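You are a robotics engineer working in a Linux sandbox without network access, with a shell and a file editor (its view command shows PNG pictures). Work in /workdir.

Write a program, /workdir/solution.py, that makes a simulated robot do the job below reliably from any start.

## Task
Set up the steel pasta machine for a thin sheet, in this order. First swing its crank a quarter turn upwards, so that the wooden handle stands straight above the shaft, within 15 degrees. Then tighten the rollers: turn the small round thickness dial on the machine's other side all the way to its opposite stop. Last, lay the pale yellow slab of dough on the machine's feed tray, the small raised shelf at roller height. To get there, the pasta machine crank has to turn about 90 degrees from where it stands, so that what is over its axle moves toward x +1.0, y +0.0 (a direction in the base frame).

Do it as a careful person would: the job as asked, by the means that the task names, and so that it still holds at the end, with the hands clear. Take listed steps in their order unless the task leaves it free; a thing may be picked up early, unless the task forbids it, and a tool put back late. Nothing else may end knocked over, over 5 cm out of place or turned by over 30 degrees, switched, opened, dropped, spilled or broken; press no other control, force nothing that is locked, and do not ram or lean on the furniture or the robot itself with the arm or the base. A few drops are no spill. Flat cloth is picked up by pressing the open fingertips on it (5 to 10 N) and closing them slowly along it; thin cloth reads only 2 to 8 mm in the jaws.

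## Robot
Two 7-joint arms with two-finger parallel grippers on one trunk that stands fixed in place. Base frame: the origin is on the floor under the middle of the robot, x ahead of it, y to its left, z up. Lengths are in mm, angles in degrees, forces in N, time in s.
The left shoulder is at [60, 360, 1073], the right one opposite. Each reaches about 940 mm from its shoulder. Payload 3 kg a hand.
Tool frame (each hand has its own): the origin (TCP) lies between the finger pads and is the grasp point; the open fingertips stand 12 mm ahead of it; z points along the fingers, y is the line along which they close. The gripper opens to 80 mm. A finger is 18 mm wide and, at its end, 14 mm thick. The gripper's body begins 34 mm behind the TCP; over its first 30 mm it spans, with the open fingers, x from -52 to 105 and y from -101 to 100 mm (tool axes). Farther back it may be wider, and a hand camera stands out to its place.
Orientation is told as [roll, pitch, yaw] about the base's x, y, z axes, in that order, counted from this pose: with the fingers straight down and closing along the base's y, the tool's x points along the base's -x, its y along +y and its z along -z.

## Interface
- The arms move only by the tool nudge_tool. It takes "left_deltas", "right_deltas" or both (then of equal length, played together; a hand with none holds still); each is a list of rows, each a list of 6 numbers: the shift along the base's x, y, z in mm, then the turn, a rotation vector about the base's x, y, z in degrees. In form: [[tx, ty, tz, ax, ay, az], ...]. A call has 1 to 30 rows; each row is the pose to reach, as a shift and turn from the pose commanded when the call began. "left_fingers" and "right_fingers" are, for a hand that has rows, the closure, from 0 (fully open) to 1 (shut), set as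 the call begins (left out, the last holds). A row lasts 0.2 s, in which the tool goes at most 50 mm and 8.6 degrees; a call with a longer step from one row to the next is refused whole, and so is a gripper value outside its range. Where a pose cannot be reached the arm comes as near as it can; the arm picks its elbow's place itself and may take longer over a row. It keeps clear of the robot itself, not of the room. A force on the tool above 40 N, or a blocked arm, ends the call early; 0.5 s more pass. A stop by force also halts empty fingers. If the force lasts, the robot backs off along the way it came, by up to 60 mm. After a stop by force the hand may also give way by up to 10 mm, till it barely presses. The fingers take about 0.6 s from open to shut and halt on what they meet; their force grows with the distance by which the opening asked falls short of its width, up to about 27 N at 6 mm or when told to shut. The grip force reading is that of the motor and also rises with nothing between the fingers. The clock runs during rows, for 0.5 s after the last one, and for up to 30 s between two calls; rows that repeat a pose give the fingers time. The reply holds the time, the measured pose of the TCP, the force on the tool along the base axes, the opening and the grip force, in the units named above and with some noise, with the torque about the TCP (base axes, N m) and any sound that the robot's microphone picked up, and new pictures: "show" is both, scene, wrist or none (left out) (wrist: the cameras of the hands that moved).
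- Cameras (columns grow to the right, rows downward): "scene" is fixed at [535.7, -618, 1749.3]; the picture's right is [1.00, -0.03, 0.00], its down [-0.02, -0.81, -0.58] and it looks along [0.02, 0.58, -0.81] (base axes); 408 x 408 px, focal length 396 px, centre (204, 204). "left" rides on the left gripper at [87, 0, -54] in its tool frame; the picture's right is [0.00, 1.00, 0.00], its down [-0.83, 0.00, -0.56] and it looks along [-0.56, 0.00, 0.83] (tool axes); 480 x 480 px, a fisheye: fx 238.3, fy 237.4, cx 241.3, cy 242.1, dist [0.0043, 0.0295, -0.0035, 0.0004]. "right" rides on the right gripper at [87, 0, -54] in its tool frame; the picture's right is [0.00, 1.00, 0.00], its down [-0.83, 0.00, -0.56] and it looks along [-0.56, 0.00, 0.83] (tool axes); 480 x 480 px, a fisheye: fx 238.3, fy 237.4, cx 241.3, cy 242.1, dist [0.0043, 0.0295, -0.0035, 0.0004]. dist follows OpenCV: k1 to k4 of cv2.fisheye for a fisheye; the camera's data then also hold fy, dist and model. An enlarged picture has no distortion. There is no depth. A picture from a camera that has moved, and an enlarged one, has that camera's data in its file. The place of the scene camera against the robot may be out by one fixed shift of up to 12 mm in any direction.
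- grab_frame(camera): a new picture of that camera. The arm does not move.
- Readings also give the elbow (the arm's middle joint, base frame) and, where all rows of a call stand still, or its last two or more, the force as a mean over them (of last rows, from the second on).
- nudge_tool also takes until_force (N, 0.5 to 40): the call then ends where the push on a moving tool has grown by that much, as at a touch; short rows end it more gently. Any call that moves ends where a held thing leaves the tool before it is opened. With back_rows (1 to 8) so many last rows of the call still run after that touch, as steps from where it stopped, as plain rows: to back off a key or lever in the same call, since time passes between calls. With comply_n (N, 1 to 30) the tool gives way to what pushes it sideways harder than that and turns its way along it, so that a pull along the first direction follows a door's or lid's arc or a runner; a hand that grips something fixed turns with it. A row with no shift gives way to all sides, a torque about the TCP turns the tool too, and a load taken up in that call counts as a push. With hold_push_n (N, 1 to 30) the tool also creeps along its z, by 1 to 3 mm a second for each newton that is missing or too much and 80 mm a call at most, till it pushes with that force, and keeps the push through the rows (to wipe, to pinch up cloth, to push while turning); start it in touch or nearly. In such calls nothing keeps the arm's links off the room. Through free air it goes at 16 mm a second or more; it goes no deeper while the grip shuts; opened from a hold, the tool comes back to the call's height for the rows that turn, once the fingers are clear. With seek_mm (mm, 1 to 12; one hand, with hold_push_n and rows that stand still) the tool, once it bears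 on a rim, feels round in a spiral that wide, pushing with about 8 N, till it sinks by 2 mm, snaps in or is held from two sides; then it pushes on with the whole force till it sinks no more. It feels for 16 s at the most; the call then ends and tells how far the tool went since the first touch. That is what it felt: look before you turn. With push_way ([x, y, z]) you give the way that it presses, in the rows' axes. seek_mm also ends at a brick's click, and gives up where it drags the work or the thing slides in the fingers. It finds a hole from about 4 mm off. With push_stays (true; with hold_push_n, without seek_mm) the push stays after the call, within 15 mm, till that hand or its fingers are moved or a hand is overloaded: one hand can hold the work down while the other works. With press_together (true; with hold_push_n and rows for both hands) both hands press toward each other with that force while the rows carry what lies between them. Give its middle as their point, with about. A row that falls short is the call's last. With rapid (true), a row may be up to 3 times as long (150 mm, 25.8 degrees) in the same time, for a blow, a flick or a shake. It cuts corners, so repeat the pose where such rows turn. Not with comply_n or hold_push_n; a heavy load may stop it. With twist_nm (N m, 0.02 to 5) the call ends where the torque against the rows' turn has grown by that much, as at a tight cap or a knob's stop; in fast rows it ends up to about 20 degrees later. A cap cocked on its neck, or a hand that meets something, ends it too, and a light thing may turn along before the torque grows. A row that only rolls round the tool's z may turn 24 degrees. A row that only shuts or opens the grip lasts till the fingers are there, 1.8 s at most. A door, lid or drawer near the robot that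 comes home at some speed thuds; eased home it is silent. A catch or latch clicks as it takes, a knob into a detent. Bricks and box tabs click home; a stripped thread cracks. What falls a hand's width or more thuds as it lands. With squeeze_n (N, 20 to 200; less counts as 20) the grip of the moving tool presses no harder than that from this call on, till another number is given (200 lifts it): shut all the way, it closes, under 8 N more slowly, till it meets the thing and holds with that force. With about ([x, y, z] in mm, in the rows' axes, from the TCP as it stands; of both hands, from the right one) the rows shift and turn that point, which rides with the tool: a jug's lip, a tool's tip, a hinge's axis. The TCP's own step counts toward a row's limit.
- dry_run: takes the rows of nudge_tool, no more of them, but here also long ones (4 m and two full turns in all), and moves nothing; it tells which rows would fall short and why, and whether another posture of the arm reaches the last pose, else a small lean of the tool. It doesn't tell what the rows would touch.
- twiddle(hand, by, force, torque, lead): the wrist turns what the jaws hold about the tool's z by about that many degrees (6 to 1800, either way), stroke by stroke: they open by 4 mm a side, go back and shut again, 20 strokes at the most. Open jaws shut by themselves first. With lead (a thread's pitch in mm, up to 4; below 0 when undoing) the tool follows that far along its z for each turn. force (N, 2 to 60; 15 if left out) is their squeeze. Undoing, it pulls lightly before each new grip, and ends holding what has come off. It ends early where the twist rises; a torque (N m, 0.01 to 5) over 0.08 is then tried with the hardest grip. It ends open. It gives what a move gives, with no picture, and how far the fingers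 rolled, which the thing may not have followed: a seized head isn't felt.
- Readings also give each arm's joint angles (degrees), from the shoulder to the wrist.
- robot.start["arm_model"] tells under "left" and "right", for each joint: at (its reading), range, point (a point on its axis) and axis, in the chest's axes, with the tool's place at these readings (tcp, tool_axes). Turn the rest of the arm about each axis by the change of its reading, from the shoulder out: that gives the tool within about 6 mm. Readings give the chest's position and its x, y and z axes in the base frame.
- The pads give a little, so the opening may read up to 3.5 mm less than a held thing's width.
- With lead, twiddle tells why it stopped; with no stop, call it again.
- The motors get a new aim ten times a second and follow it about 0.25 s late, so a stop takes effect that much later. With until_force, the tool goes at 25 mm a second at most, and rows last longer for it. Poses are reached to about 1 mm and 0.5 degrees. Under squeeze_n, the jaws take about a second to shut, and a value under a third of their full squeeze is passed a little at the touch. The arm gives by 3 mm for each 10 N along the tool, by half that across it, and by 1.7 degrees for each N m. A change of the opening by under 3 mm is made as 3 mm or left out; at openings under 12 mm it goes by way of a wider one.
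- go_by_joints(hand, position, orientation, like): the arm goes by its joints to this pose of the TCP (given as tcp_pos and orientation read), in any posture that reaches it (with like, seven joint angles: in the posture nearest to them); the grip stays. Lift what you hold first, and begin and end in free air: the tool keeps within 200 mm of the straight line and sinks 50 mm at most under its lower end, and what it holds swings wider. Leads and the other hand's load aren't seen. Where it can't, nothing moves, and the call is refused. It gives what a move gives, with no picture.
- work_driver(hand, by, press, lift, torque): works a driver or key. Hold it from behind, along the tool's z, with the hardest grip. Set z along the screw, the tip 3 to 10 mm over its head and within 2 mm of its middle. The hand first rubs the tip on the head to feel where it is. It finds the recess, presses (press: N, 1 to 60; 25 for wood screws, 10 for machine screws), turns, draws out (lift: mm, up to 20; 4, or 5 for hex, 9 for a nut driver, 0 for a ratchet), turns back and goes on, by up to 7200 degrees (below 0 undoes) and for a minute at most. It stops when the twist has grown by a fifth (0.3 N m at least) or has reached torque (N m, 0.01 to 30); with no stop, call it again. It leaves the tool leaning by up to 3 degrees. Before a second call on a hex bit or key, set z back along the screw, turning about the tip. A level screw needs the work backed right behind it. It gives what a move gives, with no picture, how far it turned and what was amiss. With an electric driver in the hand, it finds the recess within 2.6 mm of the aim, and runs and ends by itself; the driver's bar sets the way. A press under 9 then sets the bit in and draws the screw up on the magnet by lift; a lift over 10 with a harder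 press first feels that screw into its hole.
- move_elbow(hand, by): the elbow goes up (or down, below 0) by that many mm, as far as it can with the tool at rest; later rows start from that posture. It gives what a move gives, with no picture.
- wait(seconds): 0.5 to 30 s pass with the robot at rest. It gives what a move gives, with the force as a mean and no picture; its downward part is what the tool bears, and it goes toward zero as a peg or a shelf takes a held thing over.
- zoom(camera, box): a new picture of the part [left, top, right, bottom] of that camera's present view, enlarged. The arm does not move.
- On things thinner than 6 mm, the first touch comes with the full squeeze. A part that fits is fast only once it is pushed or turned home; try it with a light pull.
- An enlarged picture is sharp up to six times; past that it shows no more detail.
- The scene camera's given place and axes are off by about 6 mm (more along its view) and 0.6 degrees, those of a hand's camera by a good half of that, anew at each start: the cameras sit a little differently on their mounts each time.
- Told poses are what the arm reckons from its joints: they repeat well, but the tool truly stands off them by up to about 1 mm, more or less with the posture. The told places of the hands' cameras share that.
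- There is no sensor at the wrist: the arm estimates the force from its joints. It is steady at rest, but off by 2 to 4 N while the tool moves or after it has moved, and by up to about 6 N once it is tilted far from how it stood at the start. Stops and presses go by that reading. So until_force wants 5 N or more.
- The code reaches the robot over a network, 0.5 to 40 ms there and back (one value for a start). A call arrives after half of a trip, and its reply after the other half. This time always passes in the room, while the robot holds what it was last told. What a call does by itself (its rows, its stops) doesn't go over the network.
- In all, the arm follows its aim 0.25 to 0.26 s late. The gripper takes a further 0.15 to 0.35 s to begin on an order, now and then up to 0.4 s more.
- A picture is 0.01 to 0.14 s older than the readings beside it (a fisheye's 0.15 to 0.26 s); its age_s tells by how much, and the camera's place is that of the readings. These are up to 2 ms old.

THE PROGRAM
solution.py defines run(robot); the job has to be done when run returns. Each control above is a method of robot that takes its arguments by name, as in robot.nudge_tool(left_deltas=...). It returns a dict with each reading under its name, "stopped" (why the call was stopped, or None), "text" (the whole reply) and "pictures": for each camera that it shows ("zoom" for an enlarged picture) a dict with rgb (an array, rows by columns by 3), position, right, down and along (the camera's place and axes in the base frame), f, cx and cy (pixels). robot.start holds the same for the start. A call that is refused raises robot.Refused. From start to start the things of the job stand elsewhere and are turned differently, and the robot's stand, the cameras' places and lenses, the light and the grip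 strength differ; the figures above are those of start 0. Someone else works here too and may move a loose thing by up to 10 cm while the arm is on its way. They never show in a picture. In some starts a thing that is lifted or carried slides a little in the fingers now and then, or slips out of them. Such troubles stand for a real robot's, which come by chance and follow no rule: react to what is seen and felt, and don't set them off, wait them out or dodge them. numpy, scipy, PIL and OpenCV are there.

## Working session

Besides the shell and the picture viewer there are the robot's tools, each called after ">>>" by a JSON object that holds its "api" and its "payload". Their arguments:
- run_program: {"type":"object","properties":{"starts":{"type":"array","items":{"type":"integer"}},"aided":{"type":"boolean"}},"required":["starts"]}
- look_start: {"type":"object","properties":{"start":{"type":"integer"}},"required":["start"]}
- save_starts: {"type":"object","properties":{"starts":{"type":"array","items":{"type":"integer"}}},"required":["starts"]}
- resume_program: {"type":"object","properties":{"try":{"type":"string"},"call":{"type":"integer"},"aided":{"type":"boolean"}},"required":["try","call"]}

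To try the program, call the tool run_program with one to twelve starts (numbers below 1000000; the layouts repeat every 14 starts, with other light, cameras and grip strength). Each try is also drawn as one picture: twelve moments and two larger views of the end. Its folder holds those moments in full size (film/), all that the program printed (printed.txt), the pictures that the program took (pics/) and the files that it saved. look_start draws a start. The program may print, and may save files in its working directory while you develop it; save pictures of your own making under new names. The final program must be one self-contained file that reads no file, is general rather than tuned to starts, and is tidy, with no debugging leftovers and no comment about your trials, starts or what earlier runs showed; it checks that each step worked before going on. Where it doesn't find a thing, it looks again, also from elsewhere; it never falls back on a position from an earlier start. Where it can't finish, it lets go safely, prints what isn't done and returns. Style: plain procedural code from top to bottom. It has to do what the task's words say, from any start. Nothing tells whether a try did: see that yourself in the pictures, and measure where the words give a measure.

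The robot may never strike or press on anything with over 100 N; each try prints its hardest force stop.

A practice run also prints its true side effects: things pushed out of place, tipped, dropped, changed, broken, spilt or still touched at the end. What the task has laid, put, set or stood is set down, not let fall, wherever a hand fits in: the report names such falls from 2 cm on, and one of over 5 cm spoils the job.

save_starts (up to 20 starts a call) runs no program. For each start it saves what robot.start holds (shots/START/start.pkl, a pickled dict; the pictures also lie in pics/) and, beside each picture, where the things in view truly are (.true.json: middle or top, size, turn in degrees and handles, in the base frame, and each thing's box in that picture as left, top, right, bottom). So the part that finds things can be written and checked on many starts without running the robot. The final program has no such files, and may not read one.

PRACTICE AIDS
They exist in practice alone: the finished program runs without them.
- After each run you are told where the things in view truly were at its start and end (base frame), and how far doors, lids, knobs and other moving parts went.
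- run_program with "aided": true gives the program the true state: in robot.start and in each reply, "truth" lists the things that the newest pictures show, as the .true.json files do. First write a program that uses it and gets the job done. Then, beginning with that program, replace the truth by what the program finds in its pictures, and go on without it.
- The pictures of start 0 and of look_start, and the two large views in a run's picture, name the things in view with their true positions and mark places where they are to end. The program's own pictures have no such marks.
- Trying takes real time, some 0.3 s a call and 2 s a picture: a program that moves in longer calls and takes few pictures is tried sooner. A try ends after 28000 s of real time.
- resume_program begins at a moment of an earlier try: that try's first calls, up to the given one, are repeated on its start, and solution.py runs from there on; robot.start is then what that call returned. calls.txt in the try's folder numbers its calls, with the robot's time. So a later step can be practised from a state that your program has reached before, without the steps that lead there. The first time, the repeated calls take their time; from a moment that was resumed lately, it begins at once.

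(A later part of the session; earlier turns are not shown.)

>>> {"api": "run_program", "payload": {"starts": [0,3,4,11,12,13], "aided": true}}

```text
start 0: the program ran to its end; ended at 36 s after 24 calls; force stops 0; side effects: none; picture: runs/005_start0/film.png
truly, at the start (base frame, mm): pasta machine crank middle [717.0, -64.0, 980.0], turned to 90.0 degrees (shut 0.0, open 360.0); pasta machine thickness dial middle [762.0, -6.0, 980.0], turned to 180.0 degrees (shut 0.0, open 180.0); slab of pasta dough middle [685.0, -400.0, 899.0], turned 180.0 degrees; pasta machine feed tray top [797.0, -20.0, 1012.0], turned -90.0 degrees; pasta machine middle [692.0, -20.0, 952.0], turned -90.0 degrees
truly, at the end (base frame, mm): pasta machine crank middle [717.0, -64.0, 980.0], turned to 90.0 degrees (shut 0.0, open 360.0); pasta machine thickness dial middle [762.0, -6.0, 980.0], turned to 180.0 degrees (shut 0.0, open 180.0); slab of pasta dough middle [798.0, -20.0, 1020.0], turned 180.0 degrees; pasta machine feed tray top [797.0, -20.0, 1012.0], turned -90.0 degrees; pasta machine middle [692.0, -20.0, 952.0], turned -90.0 degrees; jug of rice middle [917.0, -217.0, 930.0], turned 90.0 degrees; radicchio leaf middle [705.0, 326.0, 892.0], turned 30.0 degrees; salad spinner crank middle [1040.0, 290.0, 1065.0], turned to 0.0 degrees (shut 0.0, open 360.0)
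truly, parts that move: pasta machine crank turns from 0 (shut) to 360 (open) degrees: 90 at the start, 90 to 90 on the way, 90 at the end; pasta machine thickness dial turns from 0 (shut) to 180 (open) degrees: 180 at the start, 180 to 180 on the way, 180 at the end; bench tool unit top drawer slides from 0 (shut) to 560 (open) mm: 0 at the start, 0 to 0 on the way, 0 at the end; bench tool unit middle drawer slides from 0 (shut) to 560 (open) mm: 0 at the start, 0 to 0 on the way, 0 at the end; salad spinner crank turns from 0 (shut) to 360 (open) degrees: 0 at the start, 0 to 0 on the way, 0 at the end; salad spinner lid turns from 0 (shut) to 100 (open) degrees: -0 at the start, -0 to -0 on the way, -0 at the end
ugh': (0, [685.0, -400.0, 899.0])} []
grip 17.2 [ -65.3 -380.3   27.4] [0.0, -14.8, 0.2] F [1.3, -1.0, 0.0] T [0.12, 0.21, -0.07] w 63.1 0.0 None {'dough': (0, [685.0, -400.0, 899.0])} []
grip 18.5 [ -65.3 -380.3   27.4] [0.0, -14.8, 0.2] F [1.4, -0.8, -0.1] T [0.11, 0.22, -0.07] w 60.2 0.2 None {'dough': (0, [685.0, -400.0, 899.0])} []
grip 19.9 [ -65.3 -380.3   27.5] [0.0, -14.8, 0.2] F [1.3, -1.0, 0.0] T [0.11, 0.23, -0.06] w 56.4 1.3 stopped in row 4 (right hand): the held thing left the tool; the commanded pose is now the measured one {'dough': (0, [685.0, -401.0, 899.0])} []
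grip 21.0 [ -65.3 -380.3   27.6] [0.0, -14.8, 0.2] F [1.4, -1.0, 0.3] T [0.13, 0.24, -0.06] w 53.3 2.3 stopped in row 3 (right hand): the held thing left the tool; the commanded pose is now the measured one {'dough': (0, [685.0, -401.0, 899.0])} []
lift 22.3 [ -64.5 -380.3  127.1] [0.0, -14.8, 0.2] F [2.6, -0.2, -0.3] T [0.01, 0.4, -0.04] w 53.3 1.8 None {'dough': (0, [685.0, -401.0, 999.0])} []
lift 23.7 [ -66.3 -380.5  222.7] [0.0, -14.9, -0.3] F [1.5, 0.0, -0.9] T [0.07, 0.2, 0.01] w 53.3 2.2 None {'dough': (0, [684.0, -401.0, 1094.0])} []
carry 25.0 [ -37.6 -285.5  222.8] [0.0, -15.4, 0.1] F [1.4, -0.7, -1.2] T [0.08, 0.17, -0.08] w 53.3 1.8 None {'dough': (1, [713.0, -306.0, 1094.0])} []
carry 26.4 [  -8.8 -190.6  220.1] [0.0, -14.8, 0.1] F [2.1, -0.5, -0.1] T [-0.06, 0.2, -0.06] w 53.3 2.2 None {'dough': (0, [742.0, -211.0, 1092.0])} []
carry 27.7 [ 19.6 -94.5 221.6] [-0.1, -15.2, 0.0] F [1.1, 0.7, 0.1] T [-0.07, 0.04, -0.07] w 53.3 2.7 None {'dough': (0, [770.0, -115.0, 1093.0])} []
carry 29.1 [ 47.5  -1.  220. ] [-0.1, -15.1, -0.1] F [1.4, 0.2, -0.5] T [-0.03, 0.18, -0.01] w 53.3 2.3 None {'dough': (0, [798.0, -21.0, 1092.0])} []
low 30.2 [ 47.9   0.8 157.5] [0.1, -15.2, -0.1] F [1.0, -0.1, 0.2] T [0.09, 0.17, 0.0] w 53.3 1.6 None {'dough': (0, [798.0, -20.0, 1029.0])} []
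touch 32.5 [ 48.2   0.8 146.3] [0.0, -14.7, -0.1] F [1.2, -0.8, 1.5] T [0.0, 0.15, 0.13] w 53.3 2.2 stopped in row 8 (right hand): the force on the tool changed by as much as was asked; the commanded pose now lies on the row's line, as far along as the tool got {'dough': (0, [798.0, -20.0, 1020.0])} []
grip 34.3 [ 48.2   0.8 146.3] [0.0, -14.7, -0.1] F [1.3, -0.8, 1.1] T [0.02, 0.14, 0.14] w 79.9 0.0 None {'dough': (0, [798.0, -20.0, 1020.0])} []
up 35.8 [ 1.000e-01 -4.000e-01  2.494e+02] [0.1, -15.0, 0.2] F [2.1, -0.5, 0.2] T [0.03, 0.27, -0.02] w 79.9 0.1 None {'dough': (0, [798.0, -20.0, 1020.0])} []

start 3: the program crashed; ended at 30 s after 22 calls; force stops 0; side effects: dough is still touched; picture: runs/005_start3/film.png
truly, at the start (base frame, mm): pasta machine crank middle [662.0, 96.0, 980.0], turned to 90.0 degrees (shut 0.0, open 360.0); pasta machine thickness dial middle [707.0, 154.0, 980.0], turned to 180.0 degrees (shut 0.0, open 180.0); slab of pasta dough middle [630.0, -240.0, 899.0], turned 180.0 degrees; pasta machine feed tray top [742.0, 140.0, 1012.0], turned -90.0 degrees; pasta machine middle [638.0, 140.0, 952.0], turned -90.0 degrees; radicchio leaf middle [705.0, 526.0, 892.0], turned 30.0 degrees; radicchio leaf middle [630.0, 570.0, 892.0], turned -90.0 degrees; salad plate middle [680.0, 570.0, 889.0], turned 180.0 degrees; radicchio leaf middle [705.0, 613.0, 892.0], turned 150.0 degrees; plastic board middle [630.0, -240.0, 885.0], turned 180.0 degrees
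truly, at the end (base frame, mm): pasta machine crank middle [662.0, 96.0, 980.0], turned to 90.0 degrees (shut 0.0, open 360.0); pasta machine thickness dial middle [707.0, 154.0, 980.0], turned to 180.0 degrees (shut 0.0, open 180.0); slab of pasta dough middle [730.0, 113.0, 1082.0], turned 179.0 degrees; pasta machine feed tray top [742.0, 140.0, 1012.0], turned -90.0 degrees; pasta machine middle [638.0, 140.0, 952.0], turned -90.0 degrees; jug of rice middle [862.0, -57.0, 930.0], turned 90.0 degrees; radicchio leaf middle [705.0, 526.0, 892.0], turned 30.0 degrees; radicchio leaf middle [630.0, 570.0, 892.0], turned -90.0 degrees; salad plate middle [680.0, 570.0, 889.0], turned 180.0 degrees; plastic board middle [630.0, -240.0, 885.0], turned 180.0 degrees; radicchio leaf middle [705.0, 613.0, 892.0], turned 150.0 degrees; weighing bowl middle [862.0, -250.0, 911.0], turned 180.0 degrees
truly, parts that move: pasta machine crank turns from 0 (shut) to 360 (open) degrees: 90 at the start, 90 to 90 on the way, 90 at the end; pasta machine thickness dial turns from 0 (shut) to 180 (open) degrees: 180 at the start, 180 to 180 on the way, 180 at the end; bench tool unit top drawer slides from 0 (shut) to 560 (open) mm: 0 at the start, 0 to 0 on the way, 0 at the end
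 measured one {'dough': (0, [578.0, -269.0, 899.0])} []
lift 22.8 [-116.5 -410.1  127.1] [-0.2, -15.0, 0.1] F [-0.5, 0.4, -0.6] T [0.06, 0.11, -0.28] w 53.6 1.2 None {'dough': (0, [578.0, -270.0, 999.0])} []
lift 24.2 [-116.5 -409.9  221.9] [0.3, -14.8, 0.0] F [-1.9, 1.7, -0.3] T [-0.18, 0.03, -0.21] w 53.6 1.7 None {'dough': (0, [578.0, -269.0, 1094.0])} []
carry 25.5 [ -75.7 -306.7  220.9] [-0.2, -15.0, 0.1] F [-1.3, -0.9, -0.2] T [0.19, 0.21, -0.21] w 53.6 1.6 None {'dough': (0, [619.0, -166.0, 1093.0])} []
carry 26.9 [ -34.2 -205.6  221. ] [0.0, -15.2, -0.1] F [-1.4, -0.7, -1.5] T [-0.1, 0.08, -0.33] w 53.6 1.9 None {'dough': (0, [660.0, -65.0, 1093.0])} []
carry 28.2 [   7.1 -102.2  220.7] [0.0, -15.0, -0.1] F [-1.0, 0.3, 0.6] T [-0.04, 0.23, -0.3] w 53.6 1.9 None {'dough': (0, [702.0, 38.0, 1093.0])} []
carry 29.5 [ 34.9 -31.3 220.5] [0.1, -15.0, -0.1] F [-0.8, 0.3, -0.2] T [-0.03, 0.12, -0.39] w 53.6 1.8 None {'dough': (0, [729.0, 109.0, 1093.0])} ['right hand out of reach, approached as far as the arm can: row 3 (row 3: the arm is stretched; short by 6.0 mm and 0.0 degrees)']
low 30.2 [ 36.1 -27.9 209.3] [0.1, -15.1, -0.1] F [-0.8, 0.8, -1.3] T [-0.03, 0.29, -0.17] w 53.6 1.6 None {'dough': (0, [730.0, 113.0, 1082.0])} ['right hand out of reach, approached as far as the arm can: row 1 (row 1: the arm is stretched; short by 13.0 mm and 0.0 degrees)']
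Traceback (most recent call last):
  File "solution.py", line 46, in run
    goto(h,O+[48,0,132+p[2]-891-6],R,step=2,until_force=5,tag='touch',show='wrist')
    ~~~~^^^^^^^^^^^^^^^^^^^^^^^^^^^^^^^^^^^^^^^^^^^^^^^^^^^^^^^^^^^^^^^^^^^^^^^^^^^
  File "solution.py", line 24, in goto
    path(h,[(p0+d*(i+1)/n,Rot.from_rotvec(rv*(i+1)/n,degrees=True).as_matrix()@Ra) for i in range(n)],**kw)
    ~~~~^^^^^^^^^^^^^^^^^^^^^^^^^^^^^^^^^^^^^^^^^^^^^^^^^^^^^^^^^^^^^^^^^^^^^^^^^^^^^^^^^^^^^^^^^^^^^^^^^^^
  File "solution.py", line 20, in path
    S['r']=robot.nudge_tool(**{h+'_deltas':rows},**kw); show(h,tag)
           ~~~~~~~~~~~~~~~~^^^^^^^^^^^^^^^^^^^^^^^^^^^
Refused: the rows must be a list of 1 to 30 entries

start 4: the program ran to its end; ended at 32 s after 24 calls; force stops 0; side effects: none; picture: runs/005_start4/film.png
truly, at the start (base frame, mm): pasta machine crank middle [662.0, 14.0, 980.0], turned to 90.0 degrees (shut 0.0, open 360.0); pasta machine thickness dial middle [707.0, 72.0, 980.0], turned to 180.0 degrees (shut 0.0, open 180.0); slab of pasta dough middle [630.0, -322.0, 899.0], turned 180.0 degrees; pasta machine feed tray top [742.0, 58.0, 1012.0], turned -90.0 degrees; baking chest crown caps drawer middle [739.0, 497.0, 1318.0], slid to 0.0 (shut 0.0, open 115.0); radicchio leaf middle [705.0, 326.0, 892.0], turned 30.0 degrees; baking chest stock drawer middle [617.0, 497.0, 1408.0], slid to 0.0 (shut 0.0, open 115.0); radicchio leaf middle [630.0, 370.0, 892.0], turned -90.0 degrees; salad plate middle [680.0, 370.0, 889.0], turned 180.0 degrees; pasta machine middle [638.0, 58.0, 952.0], turned -90.0 degrees; baking chest mushroom drawer middle [739.0, 497.0, 1408.0], slid to -0.0 (shut 0.0, open 115.0); radicchio leaf middle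 [705.0, 413.0, 892.0], turned 150.0 degrees; baking chest sweets drawer middle [861.0, 497.0, 1318.0], slid to 0.0 (shut 0.0, open 115.0); plastic board middle [630.0, -322.0, 885.0], turned 180.0 degrees; baking chest saffron drawer middle [861.0, 497.0, 1408.0], slid to 0.0 (shut 0.0, open 115.0); salad spinner crank middle [1040.0, 290.0, 1065.0], turned to 0.0 degrees (shut 0.0, open 360.0)
truly, at the end (base frame, mm): pasta machine crank middle [662.0, 14.0, 980.0], turned to 90.0 degrees (shut 0.0, open 360.0); pasta machine thickness dial middle [707.0, 72.0, 980.0], turned to 180.0 degrees (shut 0.0, open 180.0); slab of pasta dough middle [630.0, -322.0, 899.0], turned 180.0 degrees; pasta machine feed tray top [742.0, 58.0, 1012.0], turned -90.0 degrees; pasta machine middle [638.0, 58.0, 952.0], turned -90.0 degrees; baking chest crown caps drawer middle [739.0, 497.0, 1318.0], slid to 0.0 (shut 0.0, open 115.0); radicchio leaf middle [705.0, 326.0, 892.0], turned 30.0 degrees; baking chest stock drawer middle [617.0, 497.0, 1408.0], slid to 0.0 (shut 0.0, open 115.0); radicchio leaf middle [630.0, 370.0, 892.0], turned -90.0 degrees; salad plate middle [680.0, 370.0, 889.0], turned 180.0 degrees; baking chest mushroom drawer middle [739.0, 497.0, 1408.0], slid to -0.0 (shut 0.0, open 115.0); jug of rice middle [862.0, -139.0, 930.0], turned 90.0 degrees; radicchio leaf middle [705.0, 413.0, 892.0], turned 150.0 degrees; baking chest sweets drawer middle [861.0, 497.0, 1318.0], slid to 0.0 (shut 0.0, open 115.0); baking chest saffron drawer middle [861.0, 497.0, 1408.0], slid to 0.0 (shut 0.0, open 115.0); salad spinner crank middle [1040.0, 290.0, 1065.0], turned to 0.0 degrees (shut 0.0, open 360.0)
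truly, parts that move: pasta machine crank turns from 0 (shut) to 360 (open) degrees: 90 at the start, 90 to 90 on the way, 90 at the end; pasta machine thickness dial turns from 0 (shut) to 180 (open) degrees: 180 at the start, 180 to 180 on the way, 180 at the end; baking chest crown caps drawer slides from 0 (shut) to 115 (open) mm: 0 at the start, 0 to 0 on the way, 0 at the end; baking chest stock drawer slides from 0 (shut) to 115 (open) mm: 0 at the start, 0 to 0 on the way, 0 at the end; baking chest mushroom drawer slides from 0 (shut) to 115 (open) mm: -0 at the start, -0 to -0 on the way, -0 at the end; baking chest sweets drawer slides from 0 (shut) to 115 (open) mm: 0 at the start, 0 to 0 on the way, 0 at the end; baking chest saffron drawer slides from 0 (shut) to 115 (open) mm: 0 at the start, 0 to 0 on the way, 0 at the end; salad spinner crank turns from 0 (shut) to 360 (open) degrees: 0 at the start, 0 to 0 on the way, 0 at the end
, as far along as the tool got {'dough': (0, [630.0, -322.0, 899.0])} []
up 11.1 [ -64.6 -380.1   40.4] [0.5, -15.3, -0.2] F [0.2, 0.9, 1.9] T [-0.18, 0.04, 0.03] w 80.1 0.0 None {'dough': (0, [630.0, -322.0, 899.0])} []
grip 12.8 [ -64.6 -380.    40.4] [0.5, -15.3, -0.2] F [-0.5, 0.0, 0.9] T [-0.11, -0.04, 0.03] w 66.0 0.1 None {'dough': (0, [630.0, -322.0, 899.0])} []
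grip 14.2 [ -64.6 -380.    40.4] [0.5, -15.3, -0.2] F [-0.5, 0.1, 0.9] T [-0.09, -0.01, 0.03] w 62.9 0.1 None {'dough': (0, [630.0, -322.0, 899.0])} []
grip 15.5 [ -64.6 -380.    40.4] [0.5, -15.3, -0.2] F [-0.6, 0.1, 0.9] T [-0.09, -0.02, 0.03] w 60.1 0.0 None {'dough': (0, [630.0, -322.0, 899.0])} []
grip 16.8 [ -64.6 -380.    40.4] [0.5, -15.3, -0.2] F [-0.6, 0.1, 1.0] T [-0.09, -0.03, 0.04] w 57.0 0.0 None {'dough': (0, [630.0, -322.0, 899.0])} []
grip 18.2 [ -64.6 -380.    40.4] [0.5, -15.3, -0.2] F [-0.6, 0.1, 0.9] T [-0.11, 0.0, 0.02] w 53.9 0.1 None {'dough': (0, [630.0, -322.0, 899.0])} []
lift 19.5 [ -64.5 -379.8  141.1] [-0.2, -14.7, 0.0] F [-0.2, 0.7, 1.6] T [-0.02, -0.07, -0.01] w 53.9 0.0 None {'dough': (0, [630.0, -322.0, 899.0])} []
lift 20.8 [ -64.7 -380.1  234.4] [-0.1, -14.9, 0.5] F [-1.4, -0.9, 0.5] T [0.1, -0.09, -0.01] w 53.9 0.0 None {'dough': (0, [630.0, -322.0, 899.0])} []
carry 22.2 [ -36.3 -284.3  231.9] [-0.2, -15.2, -0.1] F [-1.5, -2.1, 0.8] T [0.14, -0.15, -0.02] w 53.9 0.1 None {'dough': (0, [630.0, -322.0, 899.0])} []
carry 23.5 [  -8.5 -190.1  226.2] [0.2, -15.0, -0.3] F [-1.2, 0.7, 2.0] T [-0.06, -0.1, 0.04] w 53.9 0.0 None {'dough': (0, [630.0, -322.0, 899.0])} []
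carry 24.8 [ 19.3 -96.1 223.7] [0.2, -14.9, 0.1] F [-1.7, -1.3, 0.8] T [0.12, -0.18, 0.01] w 53.9 0.0 None {'dough': (0, [630.0, -322.0, 899.0])} []
carry 26.3 [ 48.6   1.3 219.5] [-0.2, -15.0, 0.2] F [-1.8, -1.1, 2.0] T [0.06, -0.24, 0.01] w 53.9 0.0 None {'dough': (0, [630.0, -322.0, 899.0])} []
low 27.3 [ 47.5  -1.2 169.6] [-0.2, -15.1, 0.2] F [-2.0, 1.0, 1.2] T [-0.16, -0.23, -0.1] w 53.9 0.0 None {'dough': (0, [630.0, -322.0, 899.0])} []
touch 29.4 [ 47.9   0.  155.5] [0.1, -15.0, -0.3] F [-2.2, -0.3, 2.4] T [-0.01, -0.09, 0.15] w 53.9 0.0 None {'dough': (0, [630.0, -322.0, 899.0])} []
grip 31.1 [ 47.9   0.  155.6] [0.1, -15.0, -0.3] F [-2.2, -0.3, 2.3] T [0.01, -0.09, 0.14] w 80.1 0.0 None {'dough': (0, [630.0, -322.0, 899.0])} []
up 32.5 [-1.000e-01  7.000e-01  2.493e+02] [0.1, -15.0, -0.3] F [-0.3, 0.3, 1.2] T [-0.06, 0.09, -0.05] w 80.1 0.2 None {'dough': (0, [630.0, -322.0, 899.0])} []

start 11: the program ran to its end; ended at 34 s after 24 calls; force stops 0; side effects: none; picture: runs/005_start11/film.png
truly, at the start (base frame, mm): pasta machine crank middle [662.0, 27.0, 980.0], turned to 90.0 degrees (shut 0.0, open 360.0); pasta machine thickness dial middle [707.0, 86.0, 980.0], turned to 180.0 degrees (shut 0.0, open 180.0); slab of pasta dough middle [630.0, -309.0, 899.0], turned 180.0 degrees; pasta machine feed tray top [742.0, 71.0, 1012.0], turned -90.0 degrees; pasta machine middle [638.0, 71.0, 952.0], turned -90.0 degrees; plastic board middle [630.0, -309.0, 885.0], turned -180.0 degrees; radicchio leaf middle [705.0, 477.0, 892.0], turned 30.0 degrees; radicchio leaf middle [630.0, 520.0, 892.0], turned -90.0 degrees; jug of rice middle [862.0, -126.0, 930.0], turned 90.0 degrees; salad plate middle [680.0, 520.0, 889.0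], turned 180.0 degrees; weighing bowl middle [862.0, -319.0, 911.0], turned 180.0 degrees
truly, at the end (base frame, mm): pasta machine crank middle [662.0, 27.0, 980.0], turned to 90.0 degrees (shut 0.0, open 360.0); pasta machine thickness dial middle [707.0, 86.0, 980.0], turned to 180.0 degrees (shut 0.0, open 180.0); slab of pasta dough middle [743.0, 72.0, 1020.0], turned -180.0 degrees; pasta machine feed tray top [742.0, 71.0, 1012.0], turned -90.0 degrees; pasta machine middle [638.0, 71.0, 952.0], turned -90.0 degrees; jug of rice middle [862.0, -126.0, 930.0], turned 90.0 degrees; radicchio leaf middle [705.0, 477.0, 892.0], turned 30.0 degrees; radicchio leaf middle [630.0, 520.0, 892.0], turned -90.0 degrees; salad plate middle [680.0, 520.0, 889.0], turned 180.0 degrees
truly, parts that move: pasta machine crank turns from 0 (shut) to 360 (open) degrees: 90 at the start, 90 to 90 on the way, 90 at the end; pasta machine thickness dial turns from 0 (shut) to 180 (open) degrees: 180 at the start, 180 to 180 on the way, 180 at the end; bench tool unit top drawer slides from 0 (shut) to 560 (open) mm: 0 at the start, 0 to 0 on the way, 0 at the end
0.0, -309.0, 899.0])} []
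grip 15.8 [ -65.  -379.8   27.3] [0.1, -14.9, 0.0] F [0.4, -0.7, 1.6] T [0.1, 0.19, -0.03] w 62.6 0.0 None {'dough': (0, [630.0, -309.0, 899.0])} []
grip 17.2 [ -65.  -379.8   27.4] [0.1, -14.9, 0.0] F [0.7, -0.5, 1.5] T [0.07, 0.21, -0.03] w 59.8 0.4 None {'dough': (0, [630.0, -308.0, 899.0])} []
grip 18.2 [ -65.  -379.8   27.4] [0.1, -14.9, 0.0] F [0.5, -0.6, 2.2] T [0.09, 0.21, -0.04] w 55.4 1.8 stopped in row 3 (right hand): the held thing left the tool; the commanded pose is now the measured one {'dough': (0, [630.0, -308.0, 899.0])} []
grip 19.4 [ -65.  -379.8   27.4] [0.1, -14.9, 0.0] F [0.5, -0.5, 1.6] T [0.09, 0.2, -0.04] w 53.6 2.4 stopped in row 3 (right hand): the held thing left the tool; the commanded pose is now the measured one {'dough': (0, [630.0, -308.0, 899.0])} []
lift 20.7 [ -64.  -380.2  127.5] [0.1, -14.9, 0.0] F [-1.9, 0.0, -1.3] T [-0.01, -0.06, 0.0] w 53.6 2.5 None {'dough': (0, [631.0, -309.0, 999.0])} []
lift 22.0 [ -66.7 -379.5  222.2] [0.1, -14.9, 0.0] F [0.4, -0.4, -0.2] T [-0.04, 0.31, -0.18] w 53.6 2.9 None {'dough': (0, [629.0, -308.0, 1094.0])} []
carry 23.4 [ -37.5 -283.7  221.3] [-0.5, -15.3, 0.0] F [-1.6, -1.2, 0.3] T [0.02, 0.01, -0.02] w 53.6 2.2 None {'dough': (1, [658.0, -212.0, 1093.0])} []
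carry 24.7 [  -9.4 -190.   221.7] [0.3, -15.0, -0.2] F [-1.7, -2.3, 1.9] T [0.17, 0.08, -0.07] w 53.6 2.1 None {'dough': (0, [686.0, -118.0, 1093.0])} []
carry 26.1 [ 19.4 -94.9 220.5] [-0.2, -14.9, 0.3] F [-1.7, -1.4, 0.0] T [0.12, 0.0, 0.08] w 53.6 2.8 None {'dough': (0, [715.0, -23.0, 1092.0])} []
carry 27.4 [ 47.9  -0.7 220.3] [0.0, -15.1, -0.3] F [-1.4, -1.4, 0.6] T [0.06, -0.09, -0.03] w 53.6 2.6 None {'dough': (0, [743.0, 71.0, 1092.0])} []
low 28.7 [ 48.5   0.3 155.6] [0.2, -14.9, 0.1] F [-1.3, -1.0, 0.3] T [0.06, -0.15, 0.03] w 53.6 2.5 None {'dough': (0, [744.0, 72.0, 1027.0])} []
touch 30.9 [4.800e+01 1.000e-01 1.472e+02] [0.2, -15.1, 0.1] F [-0.9, -1.6, 1.0] T [0.3, -0.08, 0.04] w 53.6 2.6 stopped in row 7 (right hand): the force on the tool changed by as much as was asked; the commanded pose now lies on the row's line, as far along as the tool got {'dough': (0, [743.0, 72.0, 1020.0])} []
grip 32.6 [ 48.    0.  147.2] [0.2, -15.1, 0.1] F [-1.1, -1.4, 0.8] T [0.3, -0.13, 0.02] w 79.6 0.0 None {'dough': (0, [743.0, 72.0, 1020.0])} []
up 34.0 [-1.000e-01  0.000e+00  2.497e+02] [-0.4, -14.9, 0.3] F [0.8, -0.7, 0.7] T [-0.07, 0.23, -0.03] w 79.6 0.0 None {'dough': (0, [743.0, 72.0, 1020.0])} []

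start 12: the program crashed; ended at 28 s after 22 calls; force stops 0; side effects: dough is still touched; picture: runs/005_start12/film.png
truly, at the start (base frame, mm): pasta machine crank middle [662.0, 115.0, 980.0], turned to 90.0 degrees (shut 0.0, open 360.0); pasta machine thickness dial middle [708.0, 173.0, 980.0], turned to 180.0 degrees (shut 0.0, open 180.0); slab of pasta dough middle [630.0, -221.0, 899.0], turned 180.0 degrees; pasta machine feed tray top [742.0, 159.0, 1012.0], turned -90.0 degrees; plastic board middle [630.0, -221.0, 885.0], turned 180.0 degrees; pasta machine middle [638.0, 159.0, 952.0], turned -90.0 degrees; jug of rice middle [862.0, -38.0, 930.0], turned 90.0 degrees
truly, at the end (base frame, mm): pasta machine crank middle [662.0, 115.0, 980.0], turned to 90.0 degrees (shut 0.0, open 360.0); pasta machine thickness dial middle [708.0, 173.0, 980.0], turned to 180.0 degrees (shut 0.0, open 180.0); slab of pasta dough middle [729.0, 116.0, 1085.0], turned 180.0 degrees; pasta machine feed tray top [742.0, 159.0, 1012.0], turned -90.0 degrees; pasta machine middle [638.0, 159.0, 952.0], turned -90.0 degrees; jug of rice middle [862.0, -38.0, 930.0], turned 90.0 degrees; plastic board middle [630.0, -221.0, 885.0], turned 180.0 degrees; radicchio leaf middle [705.0, 476.0, 892.0], turned 30.0 degrees; weighing bowl middle [862.0, -231.0, 911.0], turned 180.0 degrees
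truly, parts that move: pasta machine crank turns from 0 (shut) to 360 (open) degrees: 90 at the start, 90 to 90 on the way, 90 at the end; pasta machine thickness dial turns from 0 (shut) to 180 (open) degrees: 180 at the start, 180 to 180 on the way, 180 at the end; bench tool unit top drawer slides from 0 (shut) to 560 (open) mm: 0 at the start, 0 to 0 on the way, 0 at the end; bench tool unit middle drawer slides from 0 (shut) to 560 (open) mm: 0 at the start, 0 to 0 on the way, 0 at the end
 pose is now the measured one {'dough': (0, [630.0, -220.0, 899.0])} []
lift 21.0 [ -65.3 -379.5  126.9] [0.1, -14.7, 0.2] F [1.9, 0.5, -0.4] T [0.1, -0.03, 0.14] w 54.0 2.2 None {'dough': (0, [630.0, -220.0, 999.0])} []
lift 22.3 [ -64.8 -379.7  220.9] [-0.1, -15.1, -0.2] F [2.5, 0.7, -2.2] T [-0.07, -0.01, -0.07] w 54.0 2.1 None {'dough': (0, [630.0, -221.0, 1093.0])} []
carry 23.6 [ -36.3 -284.   220.7] [-0.2, -15.1, -0.2] F [1.7, -0.2, 1.6] T [0.03, -0.16, 0.05] w 54.0 1.7 None {'dough': (0, [659.0, -125.0, 1093.0])} []
carry 24.9 [  -9.3 -189.9  220.8] [-0.2, -15.1, 0.3] F [0.6, 0.8, 1.2] T [-0.2, -0.17, 0.0] w 54.0 1.8 None {'dough': (0, [686.0, -31.0, 1093.0])} []
carry 26.2 [ 20.4 -95.4 220.2] [0.2, -14.9, 0.0] F [-0.7, -0.3, 0.3] T [-0.08, -0.41, 0.0] w 54.0 2.2 None {'dough': (0, [715.0, 64.0, 1093.0])} []
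carry 27.6 [ 34.4 -48.6 220.3] [0.4, -15.0, 0.0] F [1.1, 1.6, 2.2] T [-0.16, 0.04, 0.04] w 54.0 1.7 None {'dough': (0, [729.0, 111.0, 1093.0])} ['right hand out of reach, approached as far as the arm can: row 3 (row 3: the arm is stretched; short by 25.0 mm and 0.0 degrees)']
low 28.4 [ 33.4 -43.7 212.3] [0.4, -14.9, 0.0] F [1.0, 1.5, 1.6] T [-0.21, -0.14, 0.0] w 54.0 2.3 None {'dough': (0, [729.0, 116.0, 1085.0])} ['right hand out of reach, approached as far as the arm can: row 1 (row 1: the arm is stretched; short by 19.0 mm and 0.0 degrees)']
Traceback (most recent call last):
  File "solution.py", line 46, in run
    goto(h,O+[48,0,132+p[2]-891-6],R,step=2,until_force=5,tag='touch',show='wrist')
    ~~~~^^^^^^^^^^^^^^^^^^^^^^^^^^^^^^^^^^^^^^^^^^^^^^^^^^^^^^^^^^^^^^^^^^^^^^^^^^^
  File "solution.py", line 24, in goto
    path(h,[(p0+d*(i+1)/n,Rot.from_rotvec(rv*(i+1)/n,degrees=True).as_matrix()@Ra) for i in range(n)],**kw)
    ~~~~^^^^^^^^^^^^^^^^^^^^^^^^^^^^^^^^^^^^^^^^^^^^^^^^^^^^^^^^^^^^^^^^^^^^^^^^^^^^^^^^^^^^^^^^^^^^^^^^^^^
  File "solution.py", line 20, in path
    S['r']=robot.nudge_tool(**{h+'_deltas':rows},**kw); show(h,tag)
           ~~~~~~~~~~~~~~~~^^^^^^^^^^^^^^^^^^^^^^^^^^^
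Refused: the rows must be a list of 1 to 30 entries

start 13: the program crashed; ended at 28 s after 22 calls; force stops 0; side effects: dough is still touched; picture: runs/005_start13/film.png
truly, at the start (base frame, mm): pasta machine crank middle [662.0, 121.0, 980.0], turned to 90.0 degrees (shut 0.0, open 360.0); pasta machine thickness dial middle [707.0, 180.0, 980.0], turned to 180.0 degrees (shut 0.0, open 180.0); slab of pasta dough middle [630.0, -215.0, 899.0], turned 180.0 degrees; pasta machine feed tray top [742.0, 165.0, 1012.0], turned -90.0 degrees; plastic board middle [630.0, -215.0, 885.0], turned -180.0 degrees; pasta machine middle [638.0, 165.0, 952.0], turned -90.0 degrees; jug of rice middle [862.0, -32.0, 930.0], turned 90.0 degrees; weighing bowl middle [862.0, -225.0, 911.0], turned 180.0 degrees; radicchio leaf middle [630.0, 520.0, 892.0], turned -90.0 degrees; radicchio leaf middle [705.0, 477.0, 892.0], turned 30.0 degrees; salad plate middle [680.0, 520.0, 889.0], turned 180.0 degrees
truly, at the end (base frame, mm): pasta machine crank middle [662.0, 121.0, 980.0], turned to 90.0 degrees (shut 0.0, open 360.0); pasta machine thickness dial middle [707.0, 180.0, 980.0], turned to 180.0 degrees (shut 0.0, open 180.0); slab of pasta dough middle [728.0, 117.0, 1084.0], turned 180.0 degrees; pasta machine feed tray top [742.0, 165.0, 1012.0], turned -90.0 degrees; pasta machine middle [638.0, 165.0, 952.0], turned -90.0 degrees; jug of rice middle [862.0, -32.0, 930.0], turned 90.0 degrees; plastic board middle [630.0, -215.0, 885.0], turned -180.0 degrees; radicchio leaf middle [630.0, 520.0, 892.0], turned -90.0 degrees; radicchio leaf middle [705.0, 477.0, 892.0], turned 30.0 degrees; weighing bowl middle [862.0, -225.0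, 911.0], turned 180.0 degrees; salad plate middle [680.0, 520.0, 889.0], turned 180.0 degrees
truly, parts that move: pasta machine crank turns from 0 (shut) to 360 (open) degrees: 90 at the start, 90 to 90 on the way, 90 at the end; pasta machine thickness dial turns from 0 (shut) to 180 (open) degrees: 180 at the start, 180 to 180 on the way, 180 at the end; bench tool unit top drawer slides from 0 (shut) to 560 (open) mm: 0 at the start, 0 to 0 on the way, 0 at the end
s now the measured one {'dough': (0, [632.0, -244.0, 899.0])} []
lift 20.9 [ -63.  -409.3  126.9] [0.0, -15.1, 0.3] F [0.9, -0.8, 0.9] T [0.31, 0.15, -0.13] w 53.4 3.0 None {'dough': (0, [632.0, -245.0, 999.0])} []
lift 22.3 [ -62.3 -408.9  221.8] [0.0, -15.1, -0.2] F [-0.5, 0.4, 1.1] T [-0.04, 0.05, -0.02] w 53.4 2.5 None {'dough': (0, [633.0, -244.0, 1094.0])} []
carry 23.6 [ -34.  -306.9  220.9] [-0.1, -15.1, -0.2] F [0.1, -2.1, 1.1] T [0.27, 0.18, -0.02] w 53.4 2.5 None {'dough': (0, [661.0, -142.0, 1093.0])} []
carry 24.9 [  -8.1 -205.2  220.6] [-0.1, -14.7, 0.0] F [-0.2, -1.0, 0.2] T [0.15, 0.06, -0.03] w 53.4 1.8 None {'dough': (0, [687.0, -40.0, 1093.0])} []
carry 26.3 [  20.4 -102.   221.4] [0.0, -14.7, 0.0] F [-1.0, -2.7, 0.3] T [0.24, -0.01, 0.06] w 53.4 2.2 None {'dough': (0, [715.0, 63.0, 1094.0])} []
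carry 27.7 [ 32.3 -52.3 219.8] [0.1, -15.2, 0.0] F [1.6, -0.3, -0.4] T [0.05, 0.26, -0.14] w 53.4 2.1 None {'dough': (0, [727.0, 112.0, 1092.0])} ['right hand out of reach, approached as far as the arm can: row 3 (row 3: the arm is stretched; short by 28.0 mm and 0.0 degrees)']
low 28.4 [ 33.4 -47.7 211.8] [0.1, -15.3, 0.0] F [1.2, -0.2, 1.1] T [0.12, 0.13, 0.01] w 53.4 2.0 None {'dough': (0, [728.0, 117.0, 1084.0])} ['right hand out of reach, approached as far as the arm can: row 1 (row 1: the arm is stretched; short by 19.0 mm and 0.0 degrees)']
Traceback (most recent call last):
  File "solution.py", line 46, in run
    goto(h,O+[48,0,132+p[2]-891-6],R,step=2,until_force=5,tag='touch',show='wrist')
    ~~~~^^^^^^^^^^^^^^^^^^^^^^^^^^^^^^^^^^^^^^^^^^^^^^^^^^^^^^^^^^^^^^^^^^^^^^^^^^^
  File "solution.py", line 24, in goto
    path(h,[(p0+d*(i+1)/n,Rot.from_rotvec(rv*(i+1)/n,degrees=True).as_matrix()@Ra) for i in range(n)],**kw)
    ~~~~^^^^^^^^^^^^^^^^^^^^^^^^^^^^^^^^^^^^^^^^^^^^^^^^^^^^^^^^^^^^^^^^^^^^^^^^^^^^^^^^^^^^^^^^^^^^^^^^^^^
  File "solution.py", line 20, in path
    S['r']=robot.nudge_tool(**{h+'_deltas':rows},**kw); show(h,tag)
           ~~~~~~~~~~~~~~~~^^^^^^^^^^^^^^^^^^^^^^^^^^^
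Refused: the rows must be a list of 1 to 30 entries
```

```bash
cd /workdir; for s in 4 3 13; do echo == $s; cut -c1-200 runs/005_start$s/printed.txt | sed 's/T \[[^]]*\]//' | head -9; done; cat runs/005_start4/calls.txt | head -9
```

```text
== 4
pre 2.1 [ -64.7 -380.1  174.3] [0.3, -14.9, -0.1] F [-0.7, 0.1, 1.5]  w 80.1 0.0 None {'dough': (0, [630.0, -322.0, 899.0])} []
pre 3.1 [ -65.1 -379.9  133.7] [-0.3, -15.0, 0.1] F [-2.0, -0.5, 1.8]  w 80.1 0.1 None {'dough': (0, [630.0, -322.0, 899.0])} []
pre 4.0 [ -65.2 -379.5  104.9] [-0.3, -15.0, 0.1] F [-1.0, 0.4, 2.1]  w 80.1 0.1 None {'dough': (0, [630.0, -322.0, 899.0])} []
pre 5.0 [ -64.9 -380.3   83. ] [0.2, -14.9, -0.1] F [-1.7, -0.6, 1.7]  w 80.1 0.1 None {'dough': (0, [630.0, -322.0, 899.0])} []
pre 5.9 [ -64.8 -380.    69.5] [0.2, -14.9, -0.1] F [-0.4, 1.4, 3.3]  w 80.1 0.0 None {'dough': (0, [630.0, -322.0, 899.0])} []
pre 6.8 [ -65.6 -380.3   54. ] [-0.1, -15.3, 0.0] F [-1.0, -0.8, 0.5]  w 80.1 0.1 None {'dough': (0, [630.0, -322.0, 899.0])} []
pre 7.8 [ -64.9 -380.1   53.8] [-0.1, -15.3, 0.0] F [-2.6, -1.9, -0.7]  w 80.1 0.0 None {'dough': (0, [630.0, -322.0, 899.0])} []
touch 10.2 [ -65.  -380.4   38.3] [-0.2, -14.8, 0.0] F [-0.4, -0.4, 1.5]  w 80.1 0.0 stopped in row 9 (right hand): the force on the tool changed by as much as was asked; the comma
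up 11.1 [ -64.6 -380.1   40.4] [0.5, -15.3, -0.2] F [0.2, 0.9, 1.9]  w 80.1 0.0 None {'dough': (0, [630.0, -322.0, 899.0])} []
== 3
pre 2.5 [ -65.4 -379.9  174.3] [0.0, -15.2, 0.2] F [-2.3, -0.8, 0.2]  w 80.0 0.0 None {'dough': (0, [630.0, -240.0, 899.0])} []
pre 3.5 [ -65.1 -379.7  134.1] [0.0, -15.1, -0.3] F [-3.0, 0.5, 0.8]  w 80.0 0.1 None {'dough': (0, [630.0, -240.0, 899.0])} []
pre 4.5 [ -64.6 -380.2  103.5] [0.0, -15.0, 0.2] F [-1.2, 0.6, 1.8]  w 80.0 0.1 None {'dough': (0, [630.0, -240.0, 899.0])} []
pre 5.4 [ -64.5 -380.2   83.3] [0.0, -15.0, 0.2] F [-0.7, -1.7, 0.8]  w 80.0 0.1 None {'dough': (0, [612.0, -251.0, 899.0])} []
pre 6.3 [ -83.7 -391.2   69.1] [-0.1, -15.0, -0.3] F [-2.5, -0.3, 1.3]  w 80.0 0.0 None {'dough': (0, [578.0, -270.0, 899.0])} []
pre 7.4 [-117.2 -409.4   54.9] [0.0, -14.6, 0.2] F [-1.7, -1.7, 0.9]  w 80.0 0.1 None {'dough': (0, [578.0, -270.0, 899.0])} []
pre 8.3 [-116.5 -410.6   53.6] [0.3, -15.0, -0.5] F [-2.3, -1.3, 1.0]  w 80.0 0.1 None {'dough': (0, [578.0, -270.0, 899.0])} []
touch 12.4 [-116.7 -409.8   25.4] [0.0, -15.2, 0.0] F [-1.8, -1.0, 1.9]  w 80.0 0.0 stopped in row 17 (right hand): the force on the tool changed by as much as was asked; the comma
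up 13.3 [-116.7 -409.7   26.9] [0.0, -15.2, 0.0] F [-0.2, -0.9, 0.4]  w 80.0 0.0 None {'dough': (0, [578.0, -270.0, 899.0])} []
== 13
pre 1.8 [ -65.2 -380.6  173.5] [0.2, -14.8, 0.1] F [1.1, -1.8, 3.0]  w 80.0 0.0 None {'dough': (0, [630.0, -215.0, 899.0])} []
pre 2.7 [ -65.  -378.9  134.9] [0.1, -15.4, -0.3] F [0.9, -1.8, 3.2]  w 80.0 0.1 None {'dough': (0, [630.0, -215.0, 899.0])} []
pre 3.6 [ -64.5 -380.7  104. ] [-0.3, -14.8, 0.3] F [0.4, 0.1, 4.5]  w 80.0 0.0 None {'dough': (0, [630.0, -215.0, 899.0])} []
pre 4.5 [ -65.3 -379.5   84. ] [0.2, -15.0, -0.4] F [-1.0, -0.7, 1.5]  w 80.0 0.1 None {'dough': (0, [632.0, -245.0, 899.0])} []
pre 5.7 [ -62.7 -410.6   68.9] [-0.2, -14.9, 0.4] F [0.4, 0.1, 2.8]  w 80.0 0.0 None {'dough': (0, [632.0, -245.0, 899.0])} []
pre 6.6 [ -63.7 -409.8   53.6] [-0.2, -14.9, -0.1] F [0.7, -2.4, 1.6]  w 80.0 0.0 None {'dough': (0, [632.0, -245.0, 899.0])} []
pre 7.5 [ -62.7 -410.1   53.6] [0.3, -15.1, -0.2] F [-0.1, -0.3, 2.4]  w 80.0 0.1 None {'dough': (0, [632.0, -245.0, 899.0])} []
touch 11.7 [ -62.2 -410.    24.7] [0.0, -15.1, -0.2] F [1.1, -0.4, 1.8]  w 80.0 0.0 stopped in row 18 (right hand): the force on the tool changed by as much as was asked; the comm
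up 12.6 [ -62.3 -410.3   27. ] [0.0, -15.1, 0.3] F [0.1, -0.9, 1.1]  w 80.0 0.1 None {'dough': (0, [632.0, -245.0, 899.0])} []
1 2.1 s nudge_tool
2 3.1 s nudge_tool
3 4.0 s nudge_tool
4 5.0 s nudge_tool
5 5.9 s nudge_tool
6 6.8 s nudge_tool
7 7.8 s nudge_tool
8 10.2 s nudge_tool
9 11.1 s nudge_tool
```

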